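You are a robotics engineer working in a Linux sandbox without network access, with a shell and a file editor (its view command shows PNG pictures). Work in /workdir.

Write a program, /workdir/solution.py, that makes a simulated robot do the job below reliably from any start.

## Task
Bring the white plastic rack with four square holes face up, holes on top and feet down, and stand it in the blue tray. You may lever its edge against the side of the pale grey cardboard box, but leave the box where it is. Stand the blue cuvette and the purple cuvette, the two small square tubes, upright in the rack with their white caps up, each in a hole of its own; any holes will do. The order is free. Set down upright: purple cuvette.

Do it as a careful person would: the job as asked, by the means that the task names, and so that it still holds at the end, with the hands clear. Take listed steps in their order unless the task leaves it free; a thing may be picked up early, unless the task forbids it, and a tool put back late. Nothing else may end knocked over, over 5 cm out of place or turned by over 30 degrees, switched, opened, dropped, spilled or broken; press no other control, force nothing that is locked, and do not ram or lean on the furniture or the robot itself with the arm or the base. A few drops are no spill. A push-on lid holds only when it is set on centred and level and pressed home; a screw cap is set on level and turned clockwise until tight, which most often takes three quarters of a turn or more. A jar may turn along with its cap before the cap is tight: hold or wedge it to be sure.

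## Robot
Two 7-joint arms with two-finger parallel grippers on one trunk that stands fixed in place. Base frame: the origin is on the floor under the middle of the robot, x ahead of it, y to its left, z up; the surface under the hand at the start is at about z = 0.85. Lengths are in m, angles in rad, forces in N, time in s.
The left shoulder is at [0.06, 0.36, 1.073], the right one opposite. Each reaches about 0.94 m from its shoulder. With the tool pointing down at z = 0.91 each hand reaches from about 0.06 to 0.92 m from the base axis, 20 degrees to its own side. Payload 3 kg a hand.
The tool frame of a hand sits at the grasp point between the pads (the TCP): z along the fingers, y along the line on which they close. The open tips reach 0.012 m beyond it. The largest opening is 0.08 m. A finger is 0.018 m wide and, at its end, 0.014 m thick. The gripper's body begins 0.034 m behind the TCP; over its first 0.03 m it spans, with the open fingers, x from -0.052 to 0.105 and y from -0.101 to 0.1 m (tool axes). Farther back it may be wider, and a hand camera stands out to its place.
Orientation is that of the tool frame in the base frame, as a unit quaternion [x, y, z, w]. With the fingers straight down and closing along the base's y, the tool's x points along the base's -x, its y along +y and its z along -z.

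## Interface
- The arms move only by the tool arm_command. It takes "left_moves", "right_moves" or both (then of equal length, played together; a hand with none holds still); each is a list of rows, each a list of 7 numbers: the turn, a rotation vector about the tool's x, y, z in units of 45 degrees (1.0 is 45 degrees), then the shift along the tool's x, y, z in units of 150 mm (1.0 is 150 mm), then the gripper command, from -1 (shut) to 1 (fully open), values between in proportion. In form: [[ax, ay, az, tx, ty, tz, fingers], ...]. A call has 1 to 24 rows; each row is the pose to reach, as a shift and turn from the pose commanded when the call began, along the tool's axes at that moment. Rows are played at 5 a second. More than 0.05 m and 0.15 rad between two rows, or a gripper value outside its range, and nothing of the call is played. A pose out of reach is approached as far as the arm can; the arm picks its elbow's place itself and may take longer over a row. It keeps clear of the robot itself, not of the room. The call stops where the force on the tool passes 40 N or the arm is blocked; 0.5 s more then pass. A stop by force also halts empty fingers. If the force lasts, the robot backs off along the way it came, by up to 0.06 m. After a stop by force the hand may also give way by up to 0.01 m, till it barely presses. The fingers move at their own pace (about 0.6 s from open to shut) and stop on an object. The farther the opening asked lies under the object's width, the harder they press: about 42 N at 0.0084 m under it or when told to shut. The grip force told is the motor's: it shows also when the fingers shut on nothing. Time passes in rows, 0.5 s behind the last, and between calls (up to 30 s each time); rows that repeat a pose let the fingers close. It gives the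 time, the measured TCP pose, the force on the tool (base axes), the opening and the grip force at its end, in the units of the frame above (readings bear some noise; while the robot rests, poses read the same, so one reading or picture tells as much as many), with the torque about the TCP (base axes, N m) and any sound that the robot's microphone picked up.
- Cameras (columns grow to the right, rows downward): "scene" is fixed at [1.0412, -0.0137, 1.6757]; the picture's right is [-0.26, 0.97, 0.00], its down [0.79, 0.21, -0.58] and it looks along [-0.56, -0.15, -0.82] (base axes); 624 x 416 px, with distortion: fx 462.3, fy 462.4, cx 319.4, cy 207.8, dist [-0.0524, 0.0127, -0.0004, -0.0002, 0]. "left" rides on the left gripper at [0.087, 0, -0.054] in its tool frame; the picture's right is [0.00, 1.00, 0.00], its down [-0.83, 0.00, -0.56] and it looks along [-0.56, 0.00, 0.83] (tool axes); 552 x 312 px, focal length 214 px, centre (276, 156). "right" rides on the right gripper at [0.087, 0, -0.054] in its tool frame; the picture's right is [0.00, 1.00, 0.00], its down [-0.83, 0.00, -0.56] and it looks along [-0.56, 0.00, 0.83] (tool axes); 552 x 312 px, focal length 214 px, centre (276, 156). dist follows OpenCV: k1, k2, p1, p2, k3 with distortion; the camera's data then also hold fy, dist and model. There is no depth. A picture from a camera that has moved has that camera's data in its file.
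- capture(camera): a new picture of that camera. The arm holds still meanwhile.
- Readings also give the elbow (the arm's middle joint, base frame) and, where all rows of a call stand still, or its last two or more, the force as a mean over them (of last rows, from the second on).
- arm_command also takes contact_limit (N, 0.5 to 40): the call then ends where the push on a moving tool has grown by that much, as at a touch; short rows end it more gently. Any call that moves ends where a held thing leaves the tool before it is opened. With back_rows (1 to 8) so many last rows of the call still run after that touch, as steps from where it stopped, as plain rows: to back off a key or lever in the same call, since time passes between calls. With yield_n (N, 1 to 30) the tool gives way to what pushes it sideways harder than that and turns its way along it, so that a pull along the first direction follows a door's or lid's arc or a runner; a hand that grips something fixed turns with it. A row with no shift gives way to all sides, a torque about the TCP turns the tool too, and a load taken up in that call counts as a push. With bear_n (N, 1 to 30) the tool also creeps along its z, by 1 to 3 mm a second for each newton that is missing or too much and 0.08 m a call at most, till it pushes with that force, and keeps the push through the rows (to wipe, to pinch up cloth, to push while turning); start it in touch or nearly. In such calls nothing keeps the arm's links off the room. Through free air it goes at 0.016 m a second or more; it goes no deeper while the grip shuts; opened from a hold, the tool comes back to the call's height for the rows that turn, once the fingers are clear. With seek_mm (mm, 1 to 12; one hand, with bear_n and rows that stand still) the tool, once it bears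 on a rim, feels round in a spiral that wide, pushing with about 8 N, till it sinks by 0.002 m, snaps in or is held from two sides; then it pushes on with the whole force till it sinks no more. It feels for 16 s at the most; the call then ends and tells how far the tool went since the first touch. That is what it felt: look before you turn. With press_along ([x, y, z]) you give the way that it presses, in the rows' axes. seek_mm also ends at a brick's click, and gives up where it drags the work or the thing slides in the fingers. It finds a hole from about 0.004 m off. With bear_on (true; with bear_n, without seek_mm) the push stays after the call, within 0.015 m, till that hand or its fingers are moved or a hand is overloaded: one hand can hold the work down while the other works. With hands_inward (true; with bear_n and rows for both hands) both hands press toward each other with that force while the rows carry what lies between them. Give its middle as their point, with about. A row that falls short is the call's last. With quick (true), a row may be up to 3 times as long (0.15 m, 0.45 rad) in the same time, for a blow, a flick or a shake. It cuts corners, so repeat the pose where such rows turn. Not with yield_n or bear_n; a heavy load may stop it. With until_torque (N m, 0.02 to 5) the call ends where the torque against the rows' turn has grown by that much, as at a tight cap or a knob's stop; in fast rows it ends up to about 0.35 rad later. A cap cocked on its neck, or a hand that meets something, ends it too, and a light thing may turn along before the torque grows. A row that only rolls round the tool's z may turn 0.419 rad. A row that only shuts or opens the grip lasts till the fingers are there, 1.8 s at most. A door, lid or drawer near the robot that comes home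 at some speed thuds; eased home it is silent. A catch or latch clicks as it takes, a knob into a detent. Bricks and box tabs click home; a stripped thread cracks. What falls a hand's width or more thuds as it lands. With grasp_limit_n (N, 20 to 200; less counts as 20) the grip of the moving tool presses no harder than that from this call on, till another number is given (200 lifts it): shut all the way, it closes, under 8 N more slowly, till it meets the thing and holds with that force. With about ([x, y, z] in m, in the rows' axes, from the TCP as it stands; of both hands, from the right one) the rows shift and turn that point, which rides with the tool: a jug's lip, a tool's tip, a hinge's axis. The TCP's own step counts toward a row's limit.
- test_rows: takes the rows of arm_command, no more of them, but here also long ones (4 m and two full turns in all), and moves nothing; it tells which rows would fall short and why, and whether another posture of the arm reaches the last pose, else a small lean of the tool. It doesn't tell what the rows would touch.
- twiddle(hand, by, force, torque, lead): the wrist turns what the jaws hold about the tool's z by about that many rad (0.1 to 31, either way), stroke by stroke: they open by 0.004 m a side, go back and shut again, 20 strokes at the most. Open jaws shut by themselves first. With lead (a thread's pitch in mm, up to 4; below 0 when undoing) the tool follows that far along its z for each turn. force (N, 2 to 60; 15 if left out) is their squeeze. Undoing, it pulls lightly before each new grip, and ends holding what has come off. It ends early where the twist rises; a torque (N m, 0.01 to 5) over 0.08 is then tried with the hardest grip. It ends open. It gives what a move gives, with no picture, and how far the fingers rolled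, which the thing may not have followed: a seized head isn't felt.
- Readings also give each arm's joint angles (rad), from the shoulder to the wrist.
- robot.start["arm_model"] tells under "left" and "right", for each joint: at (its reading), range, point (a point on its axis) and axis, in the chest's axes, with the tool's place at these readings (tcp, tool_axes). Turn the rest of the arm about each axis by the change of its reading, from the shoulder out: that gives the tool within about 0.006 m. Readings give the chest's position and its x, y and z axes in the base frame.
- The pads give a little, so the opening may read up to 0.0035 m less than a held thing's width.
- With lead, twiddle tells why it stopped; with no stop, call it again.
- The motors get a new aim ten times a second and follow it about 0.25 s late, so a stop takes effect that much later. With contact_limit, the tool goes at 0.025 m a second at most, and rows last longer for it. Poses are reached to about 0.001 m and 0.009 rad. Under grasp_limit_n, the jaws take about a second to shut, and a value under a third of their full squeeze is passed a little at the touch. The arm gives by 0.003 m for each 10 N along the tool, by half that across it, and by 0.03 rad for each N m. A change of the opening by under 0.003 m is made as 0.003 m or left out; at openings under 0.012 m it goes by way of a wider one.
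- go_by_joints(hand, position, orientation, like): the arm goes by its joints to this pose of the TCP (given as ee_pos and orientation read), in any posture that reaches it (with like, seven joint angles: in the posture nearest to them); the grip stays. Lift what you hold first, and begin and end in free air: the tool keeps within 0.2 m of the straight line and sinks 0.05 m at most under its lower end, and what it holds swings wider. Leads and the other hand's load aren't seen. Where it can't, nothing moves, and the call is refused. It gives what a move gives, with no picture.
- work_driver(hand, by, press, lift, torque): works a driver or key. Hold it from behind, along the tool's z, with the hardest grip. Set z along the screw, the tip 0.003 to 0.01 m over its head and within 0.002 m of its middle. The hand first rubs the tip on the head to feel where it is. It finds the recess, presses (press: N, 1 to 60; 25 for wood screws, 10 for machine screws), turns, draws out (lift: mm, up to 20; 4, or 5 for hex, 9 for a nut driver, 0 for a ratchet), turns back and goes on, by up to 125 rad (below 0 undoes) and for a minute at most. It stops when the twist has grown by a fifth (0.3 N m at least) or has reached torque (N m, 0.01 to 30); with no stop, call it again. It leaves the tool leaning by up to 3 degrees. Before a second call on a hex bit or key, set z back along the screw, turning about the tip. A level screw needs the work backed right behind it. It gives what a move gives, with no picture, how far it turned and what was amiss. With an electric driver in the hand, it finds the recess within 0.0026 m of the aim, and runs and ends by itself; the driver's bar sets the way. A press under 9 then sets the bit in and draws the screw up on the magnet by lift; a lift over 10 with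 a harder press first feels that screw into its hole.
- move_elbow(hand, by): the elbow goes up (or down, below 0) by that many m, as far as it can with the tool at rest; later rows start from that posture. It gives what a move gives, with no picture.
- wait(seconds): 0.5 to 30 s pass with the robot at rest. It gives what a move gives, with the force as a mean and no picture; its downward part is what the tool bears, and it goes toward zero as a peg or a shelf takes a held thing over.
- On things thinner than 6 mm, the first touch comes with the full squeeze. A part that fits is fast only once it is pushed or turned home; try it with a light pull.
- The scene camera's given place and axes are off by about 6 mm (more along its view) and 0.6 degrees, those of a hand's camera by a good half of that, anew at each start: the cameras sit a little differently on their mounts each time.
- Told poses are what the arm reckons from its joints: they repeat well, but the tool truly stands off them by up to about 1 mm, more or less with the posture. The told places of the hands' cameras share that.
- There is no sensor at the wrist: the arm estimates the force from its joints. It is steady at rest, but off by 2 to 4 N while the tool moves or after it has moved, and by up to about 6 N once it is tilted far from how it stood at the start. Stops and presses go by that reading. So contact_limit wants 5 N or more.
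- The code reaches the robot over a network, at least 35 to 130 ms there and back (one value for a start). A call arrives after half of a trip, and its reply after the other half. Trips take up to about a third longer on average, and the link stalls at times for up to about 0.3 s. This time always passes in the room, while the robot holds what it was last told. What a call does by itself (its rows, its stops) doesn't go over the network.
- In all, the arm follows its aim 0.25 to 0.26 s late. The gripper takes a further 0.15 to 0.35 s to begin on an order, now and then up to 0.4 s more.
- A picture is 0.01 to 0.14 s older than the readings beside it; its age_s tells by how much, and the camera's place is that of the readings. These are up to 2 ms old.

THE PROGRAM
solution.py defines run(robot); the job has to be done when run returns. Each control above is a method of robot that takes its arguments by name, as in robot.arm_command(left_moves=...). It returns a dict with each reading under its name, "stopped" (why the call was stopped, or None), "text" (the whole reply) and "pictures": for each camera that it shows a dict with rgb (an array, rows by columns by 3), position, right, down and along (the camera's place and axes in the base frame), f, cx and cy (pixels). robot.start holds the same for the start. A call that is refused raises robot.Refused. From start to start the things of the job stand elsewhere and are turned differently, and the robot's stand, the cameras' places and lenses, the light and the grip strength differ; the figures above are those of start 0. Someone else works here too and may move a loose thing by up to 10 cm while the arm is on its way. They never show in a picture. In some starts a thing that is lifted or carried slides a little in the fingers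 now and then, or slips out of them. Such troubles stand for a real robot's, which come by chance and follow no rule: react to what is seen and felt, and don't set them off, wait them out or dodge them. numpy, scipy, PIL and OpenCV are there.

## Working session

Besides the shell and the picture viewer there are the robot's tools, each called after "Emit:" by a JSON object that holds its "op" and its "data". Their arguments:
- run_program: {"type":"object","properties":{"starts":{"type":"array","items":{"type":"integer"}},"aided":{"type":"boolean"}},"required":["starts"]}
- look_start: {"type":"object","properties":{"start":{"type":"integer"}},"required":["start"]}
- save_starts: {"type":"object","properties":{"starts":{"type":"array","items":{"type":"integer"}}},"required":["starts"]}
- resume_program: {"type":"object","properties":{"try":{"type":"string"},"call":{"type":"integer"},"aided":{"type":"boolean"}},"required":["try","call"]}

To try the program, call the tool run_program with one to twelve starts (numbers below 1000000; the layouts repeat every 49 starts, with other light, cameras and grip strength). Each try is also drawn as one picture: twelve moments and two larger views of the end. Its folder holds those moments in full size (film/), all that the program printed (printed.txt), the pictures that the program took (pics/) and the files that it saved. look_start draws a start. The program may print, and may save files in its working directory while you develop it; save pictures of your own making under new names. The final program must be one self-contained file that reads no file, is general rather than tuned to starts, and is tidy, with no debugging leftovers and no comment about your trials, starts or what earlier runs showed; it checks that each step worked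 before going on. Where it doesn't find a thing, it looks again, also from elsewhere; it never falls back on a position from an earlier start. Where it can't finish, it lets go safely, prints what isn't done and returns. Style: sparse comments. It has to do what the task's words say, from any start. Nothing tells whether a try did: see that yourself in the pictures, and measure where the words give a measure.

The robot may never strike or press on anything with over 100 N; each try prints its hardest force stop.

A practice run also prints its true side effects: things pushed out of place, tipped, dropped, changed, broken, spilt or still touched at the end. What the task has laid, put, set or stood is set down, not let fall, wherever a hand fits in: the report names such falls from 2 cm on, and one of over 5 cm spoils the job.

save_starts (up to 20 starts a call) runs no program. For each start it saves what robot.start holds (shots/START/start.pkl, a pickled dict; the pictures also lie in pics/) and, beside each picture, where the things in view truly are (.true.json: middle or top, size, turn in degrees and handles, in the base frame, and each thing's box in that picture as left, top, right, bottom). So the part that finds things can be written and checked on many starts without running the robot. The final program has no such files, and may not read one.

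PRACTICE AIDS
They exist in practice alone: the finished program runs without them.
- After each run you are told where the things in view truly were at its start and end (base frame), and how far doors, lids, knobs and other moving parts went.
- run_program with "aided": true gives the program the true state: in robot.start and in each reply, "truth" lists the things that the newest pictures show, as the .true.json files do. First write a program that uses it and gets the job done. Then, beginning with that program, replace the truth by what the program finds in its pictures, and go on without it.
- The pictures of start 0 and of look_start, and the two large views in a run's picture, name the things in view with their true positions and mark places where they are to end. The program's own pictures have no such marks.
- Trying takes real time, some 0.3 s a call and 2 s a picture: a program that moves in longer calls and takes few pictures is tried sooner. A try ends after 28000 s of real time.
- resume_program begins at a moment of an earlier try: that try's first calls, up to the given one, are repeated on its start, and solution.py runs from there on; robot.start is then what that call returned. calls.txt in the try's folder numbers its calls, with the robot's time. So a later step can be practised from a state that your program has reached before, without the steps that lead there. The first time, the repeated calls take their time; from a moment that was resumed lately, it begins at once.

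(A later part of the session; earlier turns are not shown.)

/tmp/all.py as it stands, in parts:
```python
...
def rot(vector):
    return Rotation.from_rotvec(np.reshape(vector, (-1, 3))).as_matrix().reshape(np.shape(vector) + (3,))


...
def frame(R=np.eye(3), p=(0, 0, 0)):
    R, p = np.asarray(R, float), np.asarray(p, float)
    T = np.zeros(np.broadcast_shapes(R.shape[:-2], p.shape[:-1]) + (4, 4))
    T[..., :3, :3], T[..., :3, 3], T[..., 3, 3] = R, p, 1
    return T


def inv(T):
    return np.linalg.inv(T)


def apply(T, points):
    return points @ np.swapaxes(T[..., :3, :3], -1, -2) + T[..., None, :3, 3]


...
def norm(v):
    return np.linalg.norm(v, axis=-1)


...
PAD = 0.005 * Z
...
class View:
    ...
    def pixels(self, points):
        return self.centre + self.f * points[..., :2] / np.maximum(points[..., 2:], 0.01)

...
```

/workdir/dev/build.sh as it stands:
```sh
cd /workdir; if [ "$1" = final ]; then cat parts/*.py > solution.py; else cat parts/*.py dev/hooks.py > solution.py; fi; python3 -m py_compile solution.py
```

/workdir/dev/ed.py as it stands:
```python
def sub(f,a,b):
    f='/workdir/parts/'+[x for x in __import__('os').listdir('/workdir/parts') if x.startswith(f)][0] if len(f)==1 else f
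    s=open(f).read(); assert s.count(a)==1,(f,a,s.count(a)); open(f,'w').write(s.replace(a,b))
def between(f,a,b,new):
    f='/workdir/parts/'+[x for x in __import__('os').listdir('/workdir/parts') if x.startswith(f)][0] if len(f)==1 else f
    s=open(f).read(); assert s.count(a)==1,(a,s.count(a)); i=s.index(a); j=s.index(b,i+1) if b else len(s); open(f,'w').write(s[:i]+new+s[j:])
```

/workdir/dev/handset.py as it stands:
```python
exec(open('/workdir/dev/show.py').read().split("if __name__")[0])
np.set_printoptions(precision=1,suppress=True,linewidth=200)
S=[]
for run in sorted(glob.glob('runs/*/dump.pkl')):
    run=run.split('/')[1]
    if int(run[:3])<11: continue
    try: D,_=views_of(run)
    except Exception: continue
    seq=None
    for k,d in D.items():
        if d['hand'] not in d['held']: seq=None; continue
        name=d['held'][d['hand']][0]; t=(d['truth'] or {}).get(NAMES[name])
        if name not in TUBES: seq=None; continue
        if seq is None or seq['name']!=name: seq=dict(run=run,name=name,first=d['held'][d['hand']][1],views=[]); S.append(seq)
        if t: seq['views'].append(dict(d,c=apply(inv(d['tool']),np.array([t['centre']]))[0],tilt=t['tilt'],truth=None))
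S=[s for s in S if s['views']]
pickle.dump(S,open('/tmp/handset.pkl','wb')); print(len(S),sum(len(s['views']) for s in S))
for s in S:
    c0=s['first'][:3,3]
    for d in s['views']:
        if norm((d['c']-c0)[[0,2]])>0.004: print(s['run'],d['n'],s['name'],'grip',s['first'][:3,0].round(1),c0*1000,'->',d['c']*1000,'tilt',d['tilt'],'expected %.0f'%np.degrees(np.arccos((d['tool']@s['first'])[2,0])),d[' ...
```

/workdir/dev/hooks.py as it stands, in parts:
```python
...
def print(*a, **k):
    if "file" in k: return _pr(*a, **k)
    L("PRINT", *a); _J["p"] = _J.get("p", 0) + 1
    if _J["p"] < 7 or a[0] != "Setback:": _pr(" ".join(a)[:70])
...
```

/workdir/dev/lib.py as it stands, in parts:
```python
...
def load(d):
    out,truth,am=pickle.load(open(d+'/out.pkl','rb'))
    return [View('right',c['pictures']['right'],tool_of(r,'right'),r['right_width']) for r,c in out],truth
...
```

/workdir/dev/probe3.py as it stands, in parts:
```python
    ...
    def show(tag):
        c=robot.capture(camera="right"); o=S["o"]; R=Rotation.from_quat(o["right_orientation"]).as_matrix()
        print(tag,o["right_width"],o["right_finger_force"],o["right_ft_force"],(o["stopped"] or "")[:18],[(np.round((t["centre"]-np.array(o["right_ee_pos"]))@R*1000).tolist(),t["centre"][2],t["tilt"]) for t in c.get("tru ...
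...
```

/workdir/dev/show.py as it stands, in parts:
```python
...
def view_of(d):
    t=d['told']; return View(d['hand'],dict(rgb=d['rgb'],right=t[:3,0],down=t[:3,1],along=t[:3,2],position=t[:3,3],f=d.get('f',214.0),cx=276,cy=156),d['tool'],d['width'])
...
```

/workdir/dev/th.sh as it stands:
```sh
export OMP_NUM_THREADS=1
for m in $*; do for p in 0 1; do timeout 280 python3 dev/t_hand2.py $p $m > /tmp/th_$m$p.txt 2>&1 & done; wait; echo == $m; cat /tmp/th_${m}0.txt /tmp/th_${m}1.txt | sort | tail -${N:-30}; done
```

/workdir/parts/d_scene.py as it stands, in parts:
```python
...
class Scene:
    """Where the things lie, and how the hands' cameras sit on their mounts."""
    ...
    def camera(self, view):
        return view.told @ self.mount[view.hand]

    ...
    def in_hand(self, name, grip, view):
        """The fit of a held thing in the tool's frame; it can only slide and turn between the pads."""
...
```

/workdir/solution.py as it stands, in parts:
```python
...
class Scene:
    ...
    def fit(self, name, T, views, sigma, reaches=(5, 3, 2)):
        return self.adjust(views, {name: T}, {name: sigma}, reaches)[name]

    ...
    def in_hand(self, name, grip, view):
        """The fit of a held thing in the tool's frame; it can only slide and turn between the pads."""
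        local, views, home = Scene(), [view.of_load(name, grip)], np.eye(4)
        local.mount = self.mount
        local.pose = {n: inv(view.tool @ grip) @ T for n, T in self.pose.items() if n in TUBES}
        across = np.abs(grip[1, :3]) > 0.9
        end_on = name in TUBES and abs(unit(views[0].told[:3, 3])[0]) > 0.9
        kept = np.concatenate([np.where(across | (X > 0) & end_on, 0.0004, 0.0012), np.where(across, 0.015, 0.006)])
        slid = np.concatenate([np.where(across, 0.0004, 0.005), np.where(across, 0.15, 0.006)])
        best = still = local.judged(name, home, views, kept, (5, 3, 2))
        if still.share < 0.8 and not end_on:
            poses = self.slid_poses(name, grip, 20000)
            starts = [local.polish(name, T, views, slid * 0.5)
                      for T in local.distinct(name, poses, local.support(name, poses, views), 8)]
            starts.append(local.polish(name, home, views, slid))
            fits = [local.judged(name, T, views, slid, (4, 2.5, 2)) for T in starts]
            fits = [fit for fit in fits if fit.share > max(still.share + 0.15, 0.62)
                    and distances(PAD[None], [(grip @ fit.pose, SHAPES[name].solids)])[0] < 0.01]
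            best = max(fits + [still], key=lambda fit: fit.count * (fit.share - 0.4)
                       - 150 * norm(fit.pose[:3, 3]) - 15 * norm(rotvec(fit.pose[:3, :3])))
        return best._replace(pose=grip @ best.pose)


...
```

View /workdir/runs/029_start139/film.png

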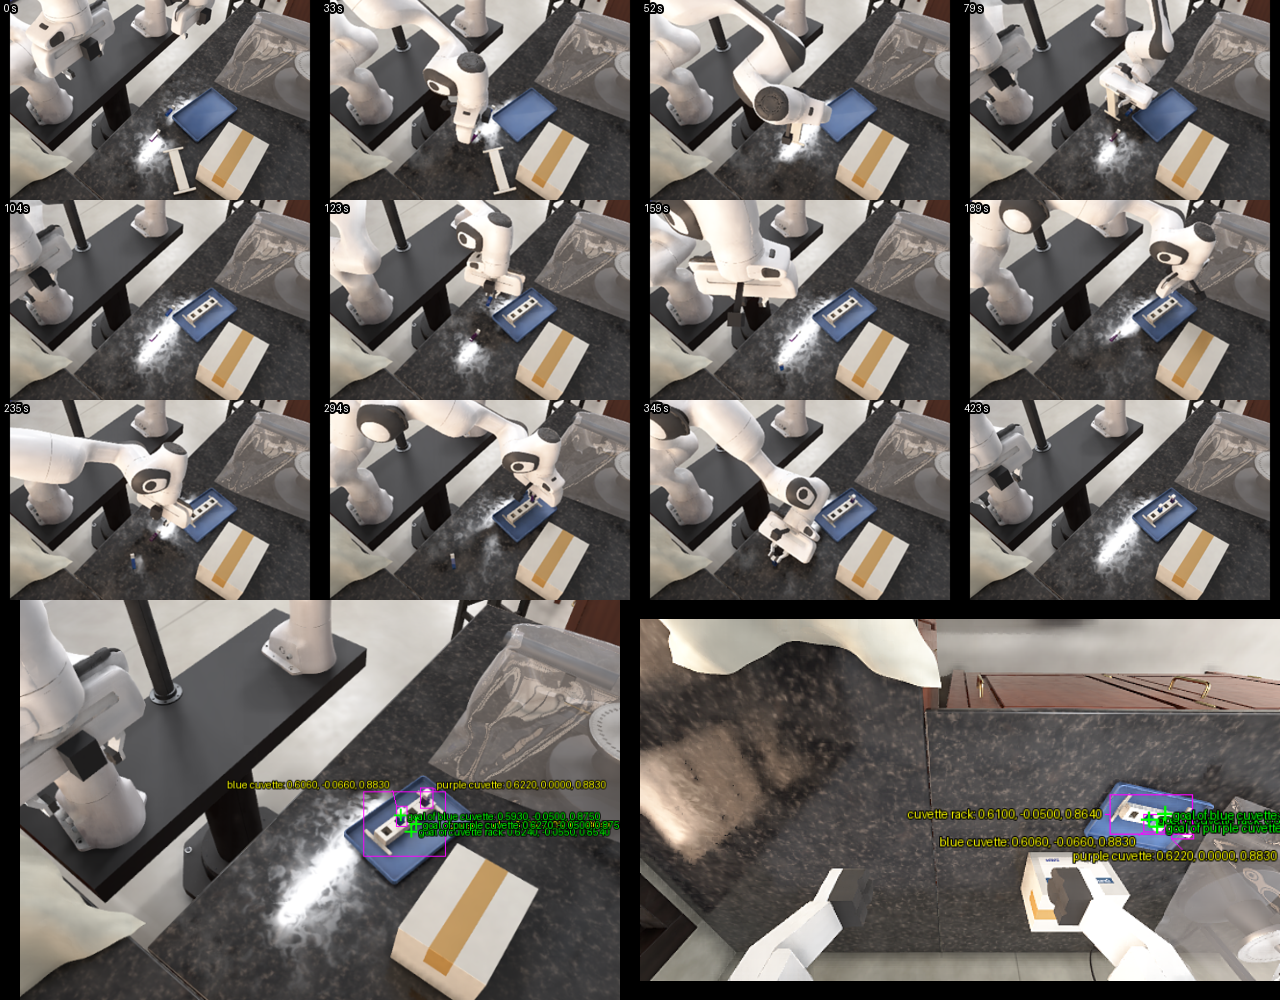

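```bash
cd /workdir; python3 - <<'E'
import cv2,numpy as np,json
ims=[]
for n in (127,131,135,138,141,144,148,152):
    im=cv2.imread('runs/029_start139/pics/%03d_right.png'%n)[20:312,186:366]; im=cv2.resize(im,None,fx=2.4,fy=2.4); cv2.putText(im,str(n),(2,14),0,0.5,(0,255,255),1); ims.append(im)
    j=json.load(open('runs/029_start139/pics/%03d_right.json'%n)); print(n,np.round(j['position'],4),np.round(j['along'],2),np.round(j['right'],2))
cv2.imwrite('/tmp/a.png',np.vstack([np.hstack(ims[:4]),np.hstack(ims[4:])]))
E
```

```text
127 [ 0.6447 -0.4137  0.9725] [-0.49  0.29 -0.83] [-0.51 -0.86  0.  ]
131 [ 0.7072 -0.0217  1.0047] [-0.55  0.13 -0.83] [-0.23 -0.97  0.  ]
135 [ 0.7123 -0.0206  0.9927] [-0.69  0.15 -0.71] [-0.22 -0.97  0.  ]
138 [ 0.7074 -0.0209  1.005 ] [-0.55  0.13 -0.83] [-0.22 -0.98 -0.01]
141 [ 0.7126 -0.0219  0.9927] [-0.68  0.16 -0.71] [-0.23 -0.97 -0.  ]
144 [ 0.7069 -0.0196  1.0046] [-0.55  0.12 -0.83] [-0.22 -0.97  0.01]
148 [ 0.7124 -0.0206  0.993 ] [-0.68  0.15 -0.71] [-0.22 -0.98  0.  ]
152 [ 0.479  -0.0612  1.0332] [ 0.52  0.22 -0.83] [-0.4   0.92  0.  ]
```

View /tmp/a.png

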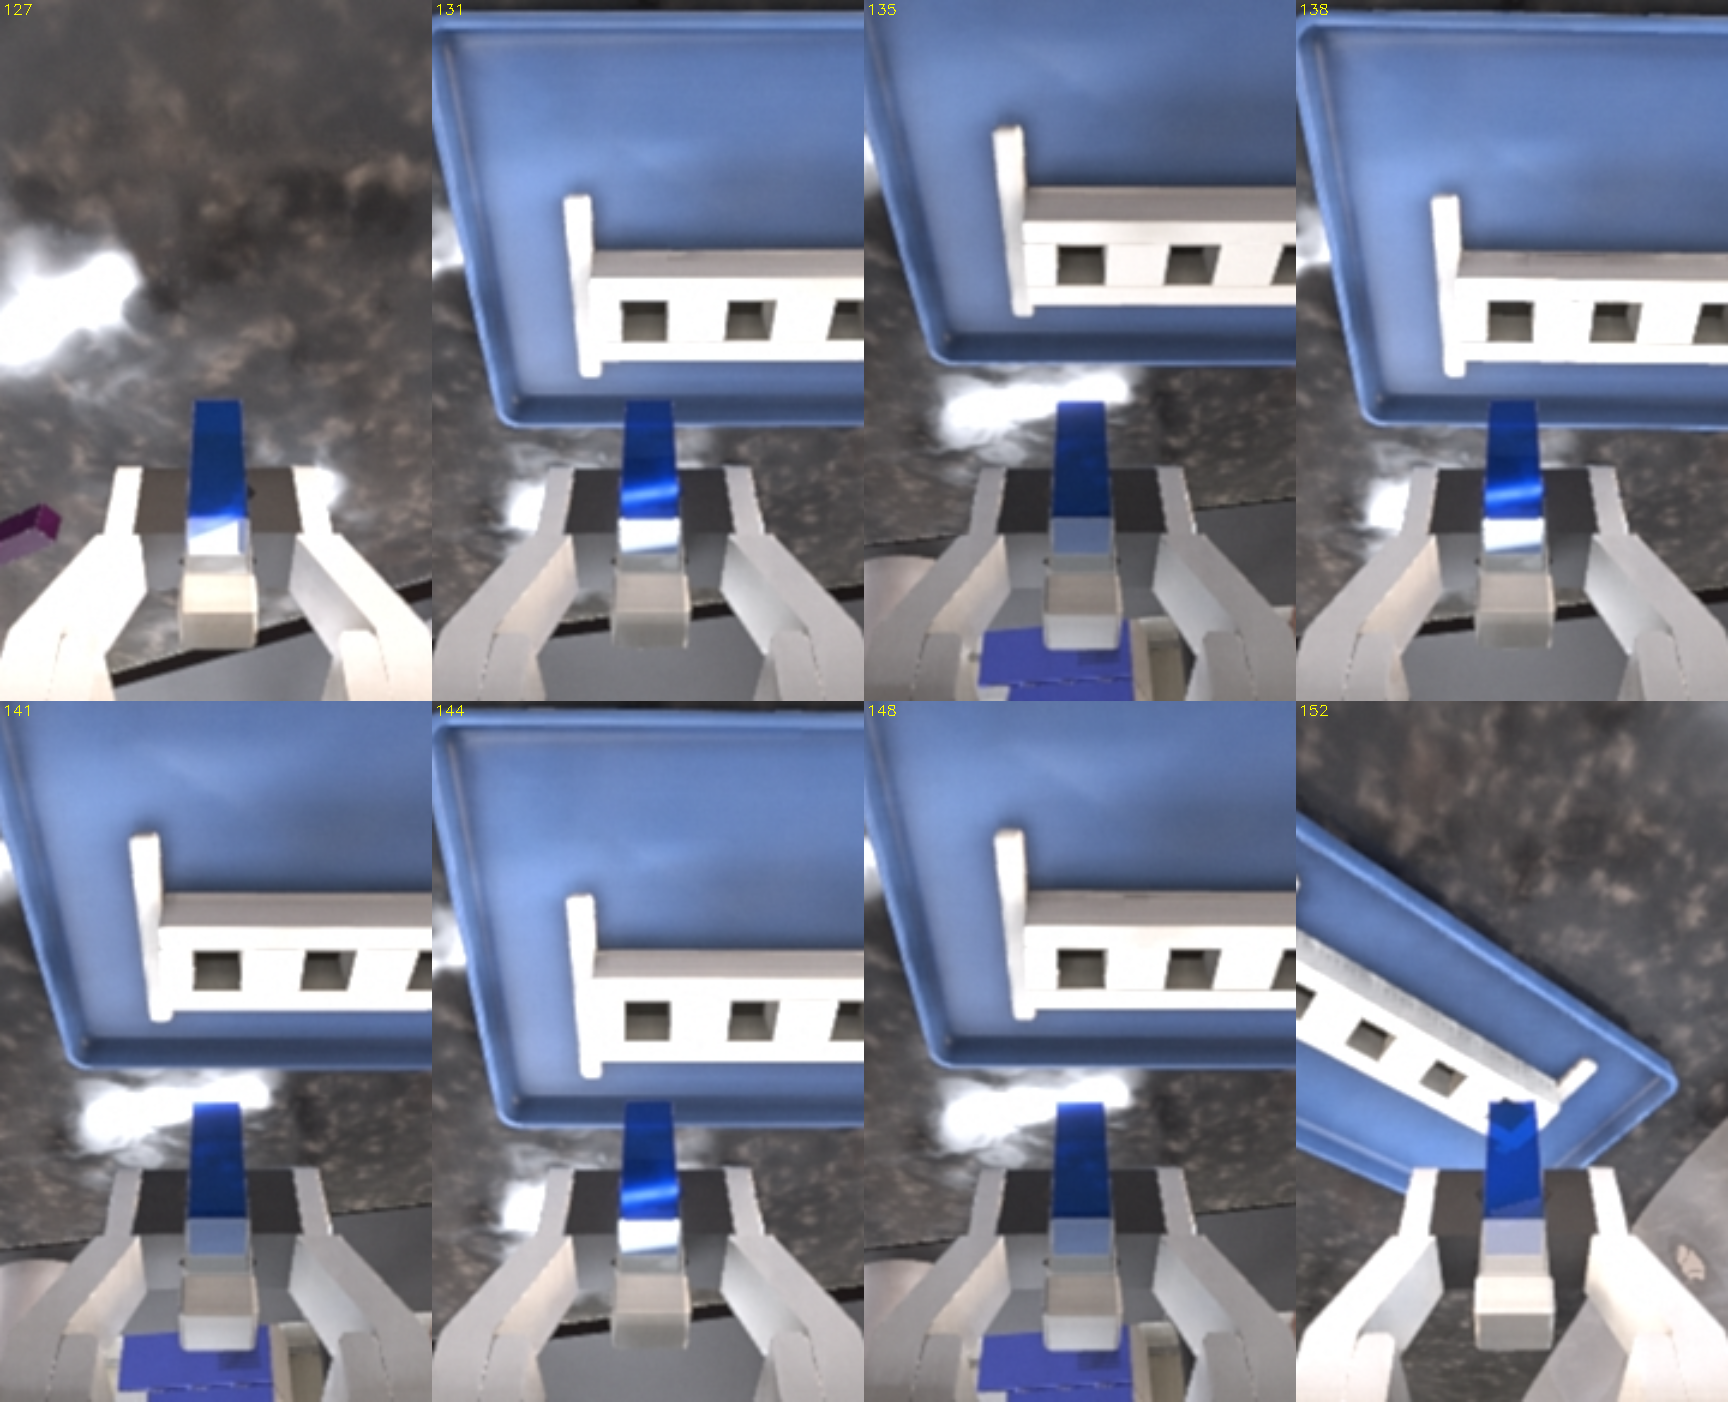

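```bash
cd /workdir; cat dev/lib.py | head -12; cat > dev/t_hand3.py <<'E'
exec(open('/workdir/dev/show.py').read().split("if __name__")[0])
import types
S=pickle.load(open('/tmp/handset.pkl','rb')); part=int(sys.argv[1]); out=[]
g=np.random.default_rng(5); log=[]
jd=Scene.judged
def j2(s,*a): f=jd(s,*a); log.append(f); return f
Scene.judged=j2
for n,s in enumerate(S):
  a,r,th=g.uniform(0,6.28),g.uniform(0.004,0.013),g.normal(0,0.09)
  if n%2!=part: continue
  for mode in ('real','slid'):
    G=s['first']
    if mode=='slid':
        if G[2,0]>-0.7: continue
        G=frame(p=PAD+r*np.array([np.cos(a),0,np.sin(a)]))@frame(rot(th*Y))@frame(p=-PAD)@G
    for i,d in enumerate(s['views'][:2 if mode=='slid' else 9]):
        sc=Scene(); sc.mount=d['mount']; sc.pose=dict(d['pose']); v=view_of(d); log.clear()
        f=sc.in_hand(s['name'],G,v); still=log[0]
        def err(T): return norm((T[:3,3]-d['c'])[[0,2]])*1000, abs(np.degrees(np.arccos((d['tool']@T)[2,0]))-d['tilt'])
        def foot(T): return v.pixels(apply(inv(sc.camera(v))@d['tool']@T,np.array([[-0.0257,0,0]])))[0]
        if not np.allclose(f.pose,G@still.pose): out.append((mode,s['run'],d['n'],still.share,f.share,norm(foot(f.pose)-foot(G@still.pose)),*err(G@still.pose),*err(f.pose)))
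        if f.share>0.45: G=f.pose
pickle.dump(out,open('/tmp/h3_%d.pkl'%part,'wb'))
E
export OMP_NUM_THREADS=1; for p in 0 1; do timeout 500 python3 dev/t_hand3.py $p & done; wait; python3 - <<'E'
import pickle,numpy as np
O=pickle.load(open('/tmp/h3_0.pkl','rb'))+pickle.load(open('/tmp/h3_1.pkl','rb'))
print(len(O))
for o in sorted(O,key=lambda o:o[5]):
    good=o[8]<3.5 and o[9]<4
    if o[0]=='real' or o[5]<4 and not good: print(o[0],o[1][1:],o[2],'still %.2f fit %.2f foot %.1f | was %.0f/%.0f now %.0f/%.0f'%o[3:],'' if good else 'BAD')
G=np.array([o[3:6] for o in O if o[8]<3.5 and o[9]<4]); print('good: n',len(G),'foot<3:',(G[:,2]<3).sum(),'shares',np.sort(G[G[:,2]<3,1]).round(2))
E
```

```text
import sys,glob,pickle,os
src=''.join(open(f).read() for f in sorted(glob.glob('/workdir/parts/*.py')))
exec(compile(src,'/tmp/all.py','exec'),globals()); open('/tmp/all.py','w').write(src)
NAMES={'box':'box of spare lamps','tray':'blue specimen tray','rack':'cuvette rack','purple':'purple cuvette','blue':'blue cuvette'}
def tool_of(r,h): return frame(Rotation.from_quat(r[h+'_orientation']).as_matrix(),r[h+'_ee_pos'])
def load(d):
    out,truth,am=pickle.load(open(d+'/out.pkl','rb'))
    return [View('right',c['pictures']['right'],tool_of(r,'right'),r['right_width']) for r,c in out],truth
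def true_pose(n,t):
    yaw=rad(t['yaw']); p=t['centre']
    if n in('box','tray'): return frame(rot(Z*yaw),p)
    if n in TUBES: return frame(rot(Z*np.pi/2),[p[0],p[1],0.8564])
135
slid 15_start22 162 still 0.76 fit 0.91 foot 0.5 | was 6/2 now 3/6 BAD
real 21_start1 138 still 0.62 fit 0.87 foot 0.7 | was 5/6 now 1/2 
slid 11_start11 120 still 0.67 fit 0.94 foot 0.7 | was 1/1 now 1/5 BAD
real 15_start32 195 still 0.50 fit 0.97 foot 0.7 | was 4/6 now 0/0 
real 21_start5 78 still 0.78 fit 0.96 foot 0.8 | was 5/2 now 1/0 
real 11_start11 120 still 0.77 fit 0.94 foot 1.0 | was 2/1 now 1/5 BAD
real 15_start38 179 still 0.78 fit 0.94 foot 1.3 | was 3/1 now 1/6 BAD
real 23_start26 122 still 0.55 fit 0.77 foot 1.8 | was 2/0 now 1/1 
real 21_start45 334 still 0.79 fit 0.96 foot 2.0 | was 1/1 now 4/2 BAD
real 16_start34 480 still 0.56 fit 0.88 foot 2.9 | was 2/3 now 1/1 
real 15_start32 173 still 0.72 fit 0.93 foot 3.0 | was 1/3 now 1/1 
real 23_start7 165 still 0.73 fit 0.93 foot 3.3 | was 2/5 now 2/1 
real 21_start1 131 still 0.39 fit 0.67 foot 4.7 | was 2/1 now 6/9 BAD
real 21_start12 77 still 0.36 fit 0.91 foot 5.8 | was 14/31 now 1/7 BAD
real 21_start8 157 still 0.28 fit 0.85 foot 5.9 | was 4/0 now 3/2 
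real 16_start45 82 still 0.38 fit 0.89 foot 7.3 | was 4/1 now 0/2 
real 21_start45 108 still 0.31 fit 0.83 foot 9.0 | was 7/1 now 1/2 
real 23_start41 179 still 0.35 fit 0.86 foot 9.1 | was 4/3 now 2/1 
real 15_start32 391 still 0.70 fit 0.96 foot 10.3 | was 3/11 now 1/1 
real 16_start40 137 still 0.30 fit 0.89 foot 19.0 | was 9/6 now 2/1 
real 23_start34 81 still 0.27 fit 0.82 foot 23.8 | was 12/6 now 3/0 
good: n 114 foot<3: 31 shares [0.7  0.77 0.78 0.81 0.87 0.87 0.87 0.87 0.88 0.9  0.9  0.91 0.91 0.92
 0.92 0.93 0.94 0.95 0.95 0.95 0.96 0.96 0.96 0.96 0.96 0.96 0.97 0.97
 0.97 0.97 0.97]
```

```bash
cd /workdir; sh dev/build.sh
```

```text
(no output)
```

Emit:
{"op": "run_program", "data": {"starts": [139], "aided": true}}

```text
start 139: the program ran to its end; ended at 336 s after 218 calls; force stops 0; side effects: none; picture: runs/030_start139/film.png
truly, at the start (base frame, m): cuvette rack middle [0.674, -0.302, 0.86], turned 140.0 degrees; coupon tray top [0.624, -0.055, 0.854], turned 77.0 degrees; blue cuvette middle [0.51, -0.124, 0.856], turned 180.0 degrees; purple cuvette middle [0.53, -0.244, 0.856], turned 180.0 degrees; blue specimen tray middle [0.624, -0.055, 0.858], turned 77.0 degrees; prism spectrometer telescope middle [0.731, 0.29, 1.041], turned to 0.0 degrees (shut 0.0, open 70.0)
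truly, at the end (base frame, m): cuvette rack middle [0.61, -0.051, 0.864], turned 77.0 degrees; coupon tray top [0.624, -0.055, 0.854], turned 77.0 degrees; blue cuvette middle [0.62, -0.001, 0.883], turned 78.0 degrees; purple cuvette middle [0.606, -0.066, 0.883], turned -13.0 degrees
truly, parts that move: prism spectrometer telescope turns from 0 (shut) to 70 (open) degrees: 0 at the start, 0 to 0 on the way, 0 at the end
Setback: the rack is not seen where it was
Done: the rack stands in the tray with both cuvettes in it.
```

```bash
cd /workdir; cp dev/final_v1.py solution.py; grep "in_hand blue\|PRINT" runs/030_start139/log.txt | sed 's/ z [-0-9. ]*)/)/' | cut -c1-170 | head -24
```

```text
  36.5 c025 PRINT Setback: the rack is not seen where it was
 136.5 c087 in_hand blue (-18.2 0.3 14.7|x 0.96 0.00 -0.27) d[-0.2  0.3  0.2] r[0.  0.2 0.1] q0.85/89 ERR[ 0.7 -0.5 -0.1] tilt89 
 149.4 c093 in_hand blue (-17.8 -0.9 15.8|x 0.97 -0.00 -0.26) d[ 0.5 -1.2  1.1] r[-0.1 -0.3 -0.2] q0.84/89 ERR[ 1.2 -0.8 -1. ] tilt1 
 152.6 c097 in_hand blue (-17.9 -0.7 15.0|x 0.97 0.00 -0.26) d[-0.1  0.2 -0.7] r[ 0.1 -0.   0.2] q0.74/89 ERR[1.  0.2 0.4] tilt1 
 193.1 c118 in_hand blue (0.2 0.4 8.4|x -0.01 0.00 -1.00) d[-0.1  0.4  0.1] r[0.1 0.5 0.1] q0.87/88 ERR[-0.2 -0.  -1. ] tilt0 
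 198.8 c122 in_hand blue (6.1 0.3 13.2|x -0.17 0.00 -0.99) d[ 5.9 -0.1  4.8] r[0.1 9.  0.4] q0.73/89 ERR[ 5.4 -1.7 -4.2] tilt1 
 201.2 c125 in_hand blue (0.0 0.5 8.6|x -0.01 0.01 -1.00) d[-6.1  0.2 -4.6] r[ 0.2 -9.   0.2] q0.92/88 ERR[-0.6 -0.6 -0.8] tilt10 
 203.6 c128 in_hand blue (5.2 -0.0 12.9|x -0.16 0.00 -0.99) d[ 5.2 -0.6  4.3] r[-0.1  8.6  0.2] q0.69/89 ERR[ 4.6 -1.8 -4.4] tilt1 
 205.9 c131 in_hand blue (0.5 0.2 8.5|x -0.01 0.00 -1.00) d[-4.7  0.3 -4.4] r[-0.1 -8.5 -0.1] q0.93/88 ERR[-0.1  0.2 -0.3] tilt9 
 208.2 c134 in_hand blue (-0.3 0.2 8.6|x -0.00 0.00 -1.00) d[-0.7  0.   0.2] r[ 0.1 -0.4 -0. ] q0.54/88 ERR[-0.3 -0.1 -0.2] tilt1 
 212.4 c137 in_hand blue (0.4 0.4 8.7|x -0.01 0.00 -1.00) d[0.6 0.1 0. ] r[-0.1  0.4 -0. ] q0.80/88 ERR[0.4 0.  0.1] tilt1 
 335.4 c218 PRINT Done: the rack stands in the tray with both cuvettes in it.
```

```bash
cd /workdir; md5sum solution.py; grep -v "\[\]$" runs/030_start139/log.txt | grep -B5 -A4 "rack is not seen" | sed 's/ z [-0-9. ]*)/)/g' | cut -c1-190; OMP_NUM_THREADS=1 python3 dev/handset.py | head -1; N=2 sh dev/th.sh real | cut -c1-120; python3 - <<'E'
exec(open('dev/ed.py').read())
sub('d','''            fits = [fit for fit in fits if fit.share > max(still.share + 0.15, 0.62)
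''','''            # Glare can mimic a slide, so one counts only if it explains half of the edges that were amiss.
            fits = [fit for fit in fits if fit.share > max(still.share + 0.15, (1 + still.share) / 2, 0.62)
''')
E
N=2 sh dev/th.sh real slid | cut -c1-120; grep -c 030_ /tmp/th_real?.txt
```

```text
38a800dca5cfc59b557c7fb731e6c8a8  solution.py
  18.5 c016 identify 4v missing [] box:0.98/323 tray:0.97/404 rack:0.91/327 ERR[-0.2 -0.3  0.3] tilt180 purple:0.87/232 ERR[ 0.1 -0.   0.2] tilt89 blue:0.95/230 ERR[ 0.6 -0.8  0.3] tilt89 un
  31.2 c022 calibrate [ 3.7 -0.8 -1.3 -3.9  0.4  3.7] [-0.6  0.6 -7.5  4.3  5.   3.3] 
  31.2 c023 plan_pick right rack at (673.7 -302.5 860.1|x -0.77 0.64 0.00) tool (635.0 -270.2 866.8|x 0.72 -0.60 0.34) grip (45.1 0.0 23.4|x -0.94 -0.00 -0.34) open 0.050 
  36.5 c025 refit rack d[ 17.  -16.8   0.2] r[-0.3 -0.3 -0.6] q0.12/51 ERR[29.7 43.8  0.4] tilt180 
  36.5 c025 seek rack 1v (664.1 -347.1 862.9|x 0.79 -0.60 0.13) q0.68/55 ERR[ 3.1 15.9  2.9] tilt180 
  36.5 c025 PRINT Setback: the rack is not seen where it was
  45.9 c032 way_to NONE (731.9 -336.1 980.0|x 0.87 -0.50 0.00) q[-0.2  0.3  0.2  1.9 -0.   0.9 -1.6] 
  48.4 c035 seek rack 3v (659.7 -373.7 859.5|x -0.75 0.66 -0.00) q0.92/261 ERR[ 0.7  0.3 -0.5] tilt180 [2.3s]
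  48.4 c035 identify 3v missing [] box:0.96/178 tray:0.87/165 rack:0.92/261 ERR[ 0.7  0.3 -0.5] tilt180 purple:0.80/130 ERR[ 0.6 -0.6  0.5] tilt89 blue:0.92/102 ERR[ 0.7 -1.   0.3] tilt89 un
  48.4 c036 plan_pick right rack at (659.7 -373.7 859.5|x -0.75 0.66 -0.00) tool (686.9 -397.8 866.1|x -0.70 0.62 0.34) grip (31.9 0.0 18.6|x 0.94 -0.00 0.34) open 0.050 
228 808
== real
N 354 bad 17 pos [1.  2.2 2.8] tilt [0.6 1.6 6.5] 56s
N 383 bad 19 pos [1.  2.3 4.1] tilt [0.6 1.7 3.9] 60s
== real
N 354 bad 15 pos [1.  2.2 2.7] tilt [0.6 1.6 6.2] 56s
N 383 bad 18 pos [1.  2.3 3.6] tilt [0.6 1.5 3.8] 61s
== slid
N 113 bad 10 pos [1.1 2.7 3.9] tilt [1.  2.7 6. ] 66s
N 113 bad 17 pos [1.2 2.8 8.7] tilt [0.8 4.6 7.8] 64s
/tmp/th_real0.txt:0
/tmp/th_real1.txt:0
```

```bash
cd /workdir; sh dev/build.sh final; awk 'length>120' solution.py | wc -l; grep -c "hooks\|pickle\|open(" solution.py; md5sum solution.py; cp solution.py dev/final_v2.py; diff dev/final_v1.py solution.py
```

```text
0
0
c31869d52e3e2b1dcf3d91604e88e616  solution.py
692c692,693
<             fits = [fit for fit in fits if fit.share > max(still.share + 0.15, 0.62)
---
>             # Glare can mimic a slide, so one counts only if it explains half of the edges that were amiss.
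>             fits = [fit for fit in fits if fit.share > max(still.share + 0.15, (1 + still.share) / 2, 0.62)
```

Emit:
{"op": "run_program", "data": {"starts": [146,147,154,160,163,170,173,179,181,185,188,192]}}

```text
start 146: the program ran to its end; ended at 290 s after 194 calls; force stops 0; side effects: none; picture: runs/031_start146/film.png
truly, at the start (base frame, m): cuvette rack middle [0.698, -0.2, 0.923], turned 180.0 degrees; coupon tray top [0.682, 0.024, 0.854], turned -179.0 degrees; blue cuvette middle [0.51, -0.124, 0.856], turned -180.0 degrees; purple cuvette middle [0.53, -0.244, 0.856], turned -180.0 degrees
truly, at the end (base frame, m): cuvette rack middle [0.667, 0.01, 0.864], turned 0.0 degrees; coupon tray top [0.682, 0.024, 0.854], turned -179.0 degrees; blue cuvette middle [0.616, 0.011, 0.883], turned 90.0 degrees; purple cuvette middle [0.682, 0.009, 0.883], turned -180.0 degrees
truly, parts that move: prism spectrometer telescope turns from 0 (shut) to 70 (open) degrees: 0 at the start, 0 to 0 on the way, 0 at the end; corner counter second cupboard door turns from 0 (shut) to 105 (open) degrees: 0 at the start, 0 to 0 on the way, 0 at the end
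Setback: the fingers did not close squarely on the purple
Done: the rack stands in the tray with both cuvettes in it.

start 147: the program ran to its end; ended at 374 s after 246 calls; force stops 0; side effects: none; picture: runs/031_start147/film.png
truly, at the start (base frame, m): cuvette rack middle [0.698, -0.2, 0.923], turned 180.0 degrees; coupon tray top [0.657, -0.015, 0.854], turned 175.0 degrees; blue cuvette middle [0.51, -0.124, 0.856], turned -180.0 degrees; purple cuvette middle [0.53, -0.244, 0.856], turned -180.0 degrees; prism spectrometer telescope middle [0.731, 0.29, 1.041], turned to 0.0 degrees (shut 0.0, open 70.0); blue specimen tray middle [0.657, -0.015, 0.858], turned 175.0 degrees; box of spare lamps middle [0.8, -0.2, 0.91], turned -90.0 degrees; spectrometer cover middle [0.855, 0.297, 0.997], its own corners [[1.054, 0.551, 0.906], [0.666, 0.385, 0.854], [0.567, 0.115, 0.85], [1.15, 0.215, 0.85]], 42% lying open
truly, at the end (base frame, m): cuvette rack middle [0.657, -0.015, 0.864], turned -5.0 degrees; coupon tray top [0.657, -0.015, 0.854], turned 175.0 degrees; blue cuvette middle [0.606, -0.01, 0.883], turned 175.0 degrees; purple cuvette middle [0.672, -0.016, 0.883], turned -95.0 degrees
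truly, parts that move: prism spectrometer telescope turns from 0 (shut) to 70 (open) degrees: 0 at the start, 0 to 0 on the way, 0 at the end
Setback: the rack has left the fingers
Setback: the blue is not seen where it was
Setback: the purple has left the fingers
Done: the rack stands in the tray with both cuvettes in it.

start 154: the program ran to its end; ended at 309 s after 207 calls; force stops 0; side effects: none; picture: runs/031_start154/film.png
truly, at the start (base frame, m): cuvette rack middle [0.713, -0.318, 0.86], turned 158.0 degrees; coupon tray top [0.609, -0.069, 0.854], turned 90.0 degrees; blue cuvette middle [0.51, -0.124, 0.856], turned -180.0 degrees; purple cuvette middle [0.53, -0.244, 0.856], turned -180.0 degrees; prism spectrometer telescope middle [0.731, 0.29, 1.041], turned to 0.0 degrees (shut 0.0, open 70.0); blue specimen tray middle [0.609, -0.069, 0.858], turned 90.0 degrees; box of spare lamps middle [0.801, -0.2, 0.91], turned -90.0 degrees; spectrometer cover middle [0.855, 0.297, 0.997], its own corners [[1.054, 0.551, 0.906], [0.666, 0.385, 0.854], [0.567, 0.115, 0.85], [1.15, 0.215, 0.85]], 42% lying open
truly, at the end (base frame, m): cuvette rack middle [0.594, -0.068, 0.864], turned -90.0 degrees; coupon tray top [0.609, -0.069, 0.854], turned 90.0 degrees; blue cuvette middle [0.594, -0.016, 0.883], turned 89.0 degrees; purple cuvette middle [0.594, -0.119, 0.883], turned 90.0 degrees
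truly, parts that move: prism spectrometer telescope turns from 0 (shut) to 70 (open) degrees: 0 at the start, 0 to 0 on the way, 0 at the end
Done: the rack stands in the tray with both cuvettes in it.

start 160: the program ran to its end; ended at 367 s after 244 calls; force stops 0; side effects: none; picture: runs/031_start160/film.png
truly, at the start (base frame, m): cuvette rack middle [0.65, -0.274, 0.929], turned 128.0 degrees; coupon tray top [0.557, -0.109, 0.854], turned -87.0 degrees; blue cuvette middle [0.46, -0.174, 0.856], turned -180.0 degrees; purple cuvette middle [0.48, -0.294, 0.856], turned -180.0 degrees; prism spectrometer telescope middle [0.681, 0.24, 1.041], turned to 0.0 degrees (shut 0.0, open 70.0); blue specimen tray middle [0.557, -0.109, 0.858], turned -87.0 degrees; box of spare lamps middle [0.751, -0.25, 0.91], turned -90.0 degrees; spectrometer cover middle [0.805, 0.247, 0.997], its own corners [[1.004, 0.501, 0.906], [0.616, 0.335, 0.854], [0.517, 0.065, 0.85], [1.1, 0.165, 0.85]], 42% lying open
truly, at the end (base frame, m): cuvette rack middle [0.541, -0.114, 0.864], turned 95.0 degrees; coupon tray top [0.557, -0.109, 0.854], turned -87.0 degrees; blue cuvette middle [0.538, -0.064, 0.883], turned 4.0 degrees; purple cuvette middle [0.541, -0.129, 0.883], turned 95.0 degrees
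truly, parts that move: prism spectrometer telescope turns from 0 (shut) to 70 (open) degrees: 0 at the start, 0 to 0 on the way, 0 at the end
Setback: no place for the rack is in reach
Setback: the purple is not seen where it was
Done: the rack stands in the tray with both cuvettes in it.

start 163: the program ran to its end; ended at 345 s after 232 calls; force stops 0; side effects: none; picture: runs/031_start163/film.png
truly, at the start (base frame, m): cuvette rack middle [0.748, -0.2, 0.923], turned 180.0 degrees; coupon tray top [0.819, -0.002, 0.854], turned 9.0 degrees; blue cuvette middle [0.56, -0.124, 0.856], turned -180.0 degrees; purple cuvette middle [0.58, -0.244, 0.856], turned -180.0 degrees; prism spectrometer telescope middle [0.781, 0.29, 1.041], turned to 0.0 degrees (shut 0.0, open 70.0); box of spare lamps middle [0.85, -0.2, 0.91], turned -90.0 degrees; blue specimen tray middle [0.819, -0.002, 0.858], turned 9.0 degrees
truly, at the end (base frame, m): cuvette rack middle [0.801, 0.011, 0.864], turned 9.0 degrees; coupon tray top [0.819, -0.002, 0.854], turned 9.0 degrees; blue cuvette middle [0.752, 0.001, 0.883], turned 100.0 degrees; purple cuvette middle [0.785, 0.007, 0.883], turned 99.0 degrees; cream dust cover middle [0.172, -0.684, 0.919], its own corners [[0.414, -0.49, 0.845], [-0.073, -0.497, 0.839], [-0.038, -0.911, 0.868], [0.38, -0.896, 0.85]], 54% lying open
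truly, parts that move: prism spectrometer telescope turns from 0 (shut) to 70 (open) degrees: 0 at the start, 0 to 0 on the way, 0 at the end
Setback: the purple has left the fingers
Setback: the purple is not seen where it was
Done: the rack stands in the tray with both cuvettes in it.

start 170: the program ran to its end; ended at 295 s after 196 calls; force stops 0; side effects: none; picture: runs/031_start170/film.png
truly, at the start (base frame, m): cuvette rack middle [0.631, -0.18, 0.937], turned -166.0 degrees; coupon tray top [0.576, -0.114, 0.854], turned -88.0 degrees; blue cuvette middle [0.46, -0.124, 0.856], turned -180.0 degrees; purple cuvette middle [0.48, -0.244, 0.856], turned -180.0 degrees; prism spectrometer telescope middle [0.681, 0.29, 1.041], turned to 0.0 degrees (shut 0.0, open 70.0); blue specimen tray middle [0.576, -0.114, 0.858], turned -88.0 degrees; spectrometer cover middle [0.805, 0.297, 0.997], its own corners [[1.004, 0.551, 0.906], [0.616, 0.385, 0.854], [0.517, 0.115, 0.85], [1.1, 0.215, 0.85]], 42% lying open; box of spare lamps middle [0.751, -0.2, 0.91], turned -90.0 degrees
truly, at the end (base frame, m): cuvette rack middle [0.561, -0.099, 0.864], turned -88.0 degrees; coupon tray top [0.576, -0.114, 0.854], turned -88.0 degrees; blue cuvette middle [0.561, -0.048, 0.883], turned 2.0 degrees; purple cuvette middle [0.563, -0.15, 0.883], turned -88.0 degrees; prism spectrometer telescope middle [0.681, 0.29, 1.041], turned to 0.0 degrees (shut 0.0, open 70.0)
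truly, parts that move: prism spectrometer telescope turns from 0 (shut) to 70 (open) degrees: 0 at the start, 0 to 0 on the way, 0 at the end
Setback: the cuvettes have not been seen in the rack
Done: the rack stands in the tray with both cuvettes in it.

start 173: the program ran to its end; ended at 337 s after 224 calls; force stops 0; side effects: none; picture: runs/031_start173/film.png
truly, at the start (base frame, m): cuvette rack middle [0.64, -0.071, 0.864], turned -80.0 degrees; coupon tray top [0.633, -0.106, 0.854], turned 84.0 degrees; blue cuvette middle [0.51, -0.124, 0.856], turned -180.0 degrees; purple cuvette middle [0.53, -0.244, 0.856], turned -180.0 degrees; prism spectrometer telescope middle [0.731, 0.29, 1.041], turned to 0.0 degrees (shut 0.0, open 70.0); blue specimen tray middle [0.633, -0.106, 0.858], turned 84.0 degrees; spectrometer cover middle [0.855, 0.297, 0.997], its own corners [[1.054, 0.551, 0.906], [0.666, 0.385, 0.854], [0.567, 0.115, 0.85], [1.15, 0.215, 0.85]], 42% lying open
truly, at the end (base frame, m): cuvette rack middle [0.634, -0.106, 0.864], turned -96.0 degrees; coupon tray top [0.633, -0.106, 0.854], turned 84.0 degrees; blue cuvette middle [0.639, -0.056, 0.883], turned -6.0 degrees; purple cuvette middle [0.633, -0.122, 0.883], turned -6.0 degrees
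truly, parts that move: prism spectrometer telescope turns from 0 (shut) to 70 (open) degrees: 0 at the start, 0 to 0 on the way, 0 at the end
Setback: the blue is not seen where it was
Done: the rack stands in the tray with both cuvettes in it.

start 179: the program ran to its end; ended at 289 s after 200 calls; force stops 0; side effects: none; picture: runs/031_start179/film.png
truly, at the start (base frame, m): cuvette rack middle [0.698, -0.2, 0.923], turned 180.0 degrees; coupon tray top [0.8, 0.013, 0.854], turned 176.0 degrees; blue cuvette middle [0.51, -0.124, 0.856], turned 180.0 degrees; purple cuvette middle [0.53, -0.244, 0.856], turned 180.0 degrees; prism spectrometer telescope middle [0.731, 0.29, 1.041], turned to 0.0 degrees (shut 0.0, open 70.0); spectrometer cover middle [0.856, 0.297, 0.997], its own corners [[1.055, 0.551, 0.906], [0.666, 0.385, 0.854], [0.567, 0.114, 0.85], [1.15, 0.215, 0.85]], 42% lying open; blue specimen tray middle [0.8, 0.013, 0.858], turned 176.0 degrees
truly, at the end (base frame, m): cuvette rack middle [0.8, 0.013, 0.864], turned -4.0 degrees; coupon tray top [0.8, 0.013, 0.854], turned 176.0 degrees; blue cuvette middle [0.749, 0.017, 0.883], turned 176.0 degrees; purple cuvette middle [0.784, 0.015, 0.883], turned -4.0 degrees
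truly, parts that move: prism spectrometer telescope turns from 0 (shut) to 70 (open) degrees: 0 at the start, 0 to 0 on the way, 0 at the end
Done: the rack stands in the tray with both cuvettes in it.

start 181: the program ran to its end; ended at 304 s after 194 calls; force stops 0; side effects: none; picture: runs/031_start181/film.png
truly, at the start (base frame, m): cuvette rack middle [0.644, -0.193, 0.922], turned 180.0 degrees; coupon tray top [0.442, 0.07, 0.854], turned -91.0 degrees; blue cuvette middle [0.46, -0.124, 0.856], turned -180.0 degrees; purple cuvette middle [0.48, -0.244, 0.856], turned -180.0 degrees; blue specimen tray middle [0.442, 0.07, 0.858], turned -91.0 degrees; prism spectrometer telescope middle [0.681, 0.29, 1.041], turned to 0.0 degrees (shut 0.0, open 70.0)
truly, at the end (base frame, m): cuvette rack middle [0.442, 0.071, 0.864], turned 89.0 degrees; coupon tray top [0.442, 0.07, 0.854], turned -91.0 degrees; blue cuvette middle [0.441, 0.02, 0.883], turned 89.0 degrees; purple cuvette middle [0.442, 0.089, 0.883], turned -1.0 degrees
truly, parts that move: prism spectrometer telescope turns from 0 (shut) to 70 (open) degrees: 0 at the start, 0 to 0 on the way, 0 at the end; corner counter second cupboard door turns from 0 (shut) to 105 (open) degrees: 0 at the start, 0 to 0 on the way, 0 at the end
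Setback: the purple is not seen where it was
Setback: the purple is not seen where it was
Done: the rack stands in the tray with both cuvettes in it.

start 185: the program ran to its end; ended at 329 s after 212 calls; force stops 1, the hardest at 71 N; side effects: none; picture: runs/031_start185/film.png
truly, at the start (base frame, m): cuvette rack middle [0.724, -0.312, 0.86], turned 127.0 degrees; coupon tray top [0.668, -0.06, 0.854], turned 80.0 degrees; blue cuvette middle [0.56, -0.124, 0.856], turned 180.0 degrees; purple cuvette middle [0.58, -0.244, 0.856], turned 180.0 degrees; prism spectrometer telescope middle [0.781, 0.29, 1.041], turned to 0.0 degrees (shut 0.0, open 70.0); blue specimen tray middle [0.668, -0.06, 0.858], turned 80.0 degrees
truly, at the end (base frame, m): cuvette rack middle [0.653, -0.06, 0.864], turned -100.0 degrees; coupon tray top [0.668, -0.06, 0.854], turned 80.0 degrees; blue cuvette middle [0.649, -0.076, 0.883], turned -100.0 degrees; purple cuvette middle [0.661, -0.01, 0.883], turned 80.0 degrees; cream dust cover middle [0.172, -0.684, 0.919], its own corners [[0.414, -0.49, 0.845], [-0.073, -0.497, 0.839], [-0.038, -0.911, 0.868], [0.379, -0.897, 0.85]], 54% lying open
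truly, parts that move: prism spectrometer telescope turns from 0 (shut) to 70 (open) degrees: 0 at the start, 0 to 0 on the way, 0 at the end
Setback: the blue is not seen where it was
Done: the rack stands in the tray with both cuvettes in it.

start 188: the program ran to its end; ended at 338 s after 223 calls; force stops 0; side effects: none; picture: runs/031_start188/film.png
truly, at the start (base frame, m): cuvette rack middle [0.674, -0.302, 0.86], turned 140.0 degrees; coupon tray top [0.624, -0.055, 0.854], turned 77.0 degrees; blue cuvette middle [0.51, -0.124, 0.856], turned -180.0 degrees; purple cuvette middle [0.53, -0.244, 0.856], turned -180.0 degrees; prism spectrometer telescope middle [0.731, 0.29, 1.041], turned to 0.0 degrees (shut 0.0, open 70.0); blue specimen tray middle [0.624, -0.055, 0.858], turned 77.0 degrees
truly, at the end (base frame, m): cuvette rack middle [0.609, -0.05, 0.864], turned -103.0 degrees; coupon tray top [0.624, -0.055, 0.854], turned 77.0 degrees; blue cuvette middle [0.605, -0.067, 0.883], turned 167.0 degrees; purple cuvette middle [0.62, -0.002, 0.883], turned 77.0 degrees
truly, parts that move: prism spectrometer telescope turns from 0 (shut) to 70 (open) degrees: 0 at the start, 0 to 0 on the way, 0 at the end
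Setback: the blue has left the fingers
Done: the rack stands in the tray with both cuvettes in it.

start 192: the program ran to its end; ended at 281 s after 184 calls; force stops 0; side effects: none; picture: runs/031_start192/film.png
truly, at the start (base frame, m): cuvette rack middle [0.698, -0.2, 0.923], turned 180.0 degrees; coupon tray top [0.782, 0.009, 0.854], turned -176.0 degrees; blue cuvette middle [0.51, -0.124, 0.856], turned -180.0 degrees; purple cuvette middle [0.53, -0.244, 0.856], turned -180.0 degrees; prism spectrometer telescope middle [0.731, 0.29, 1.041], turned to 0.0 degrees (shut 0.0, open 70.0)
truly, at the end (base frame, m): cuvette rack middle [0.767, 0.008, 0.864], turned 4.0 degrees; coupon tray top [0.782, 0.009, 0.854], turned -176.0 degrees; blue cuvette middle [0.716, 0.006, 0.883], turned -176.0 degrees; purple cuvette middle [0.751, 0.007, 0.883], turned -176.0 degrees
truly, parts that move: prism spectrometer telescope turns from 0 (shut) to 70 (open) degrees: 0 at the start, 0 to 0 on the way, 0 at the end; corner counter second cupboard door turns from 0 (shut) to 105 (open) degrees: 0 at the start, 0 to 0 on the way, 0 at the end
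Done: the rack stands in the tray with both cuvettes in it.
```

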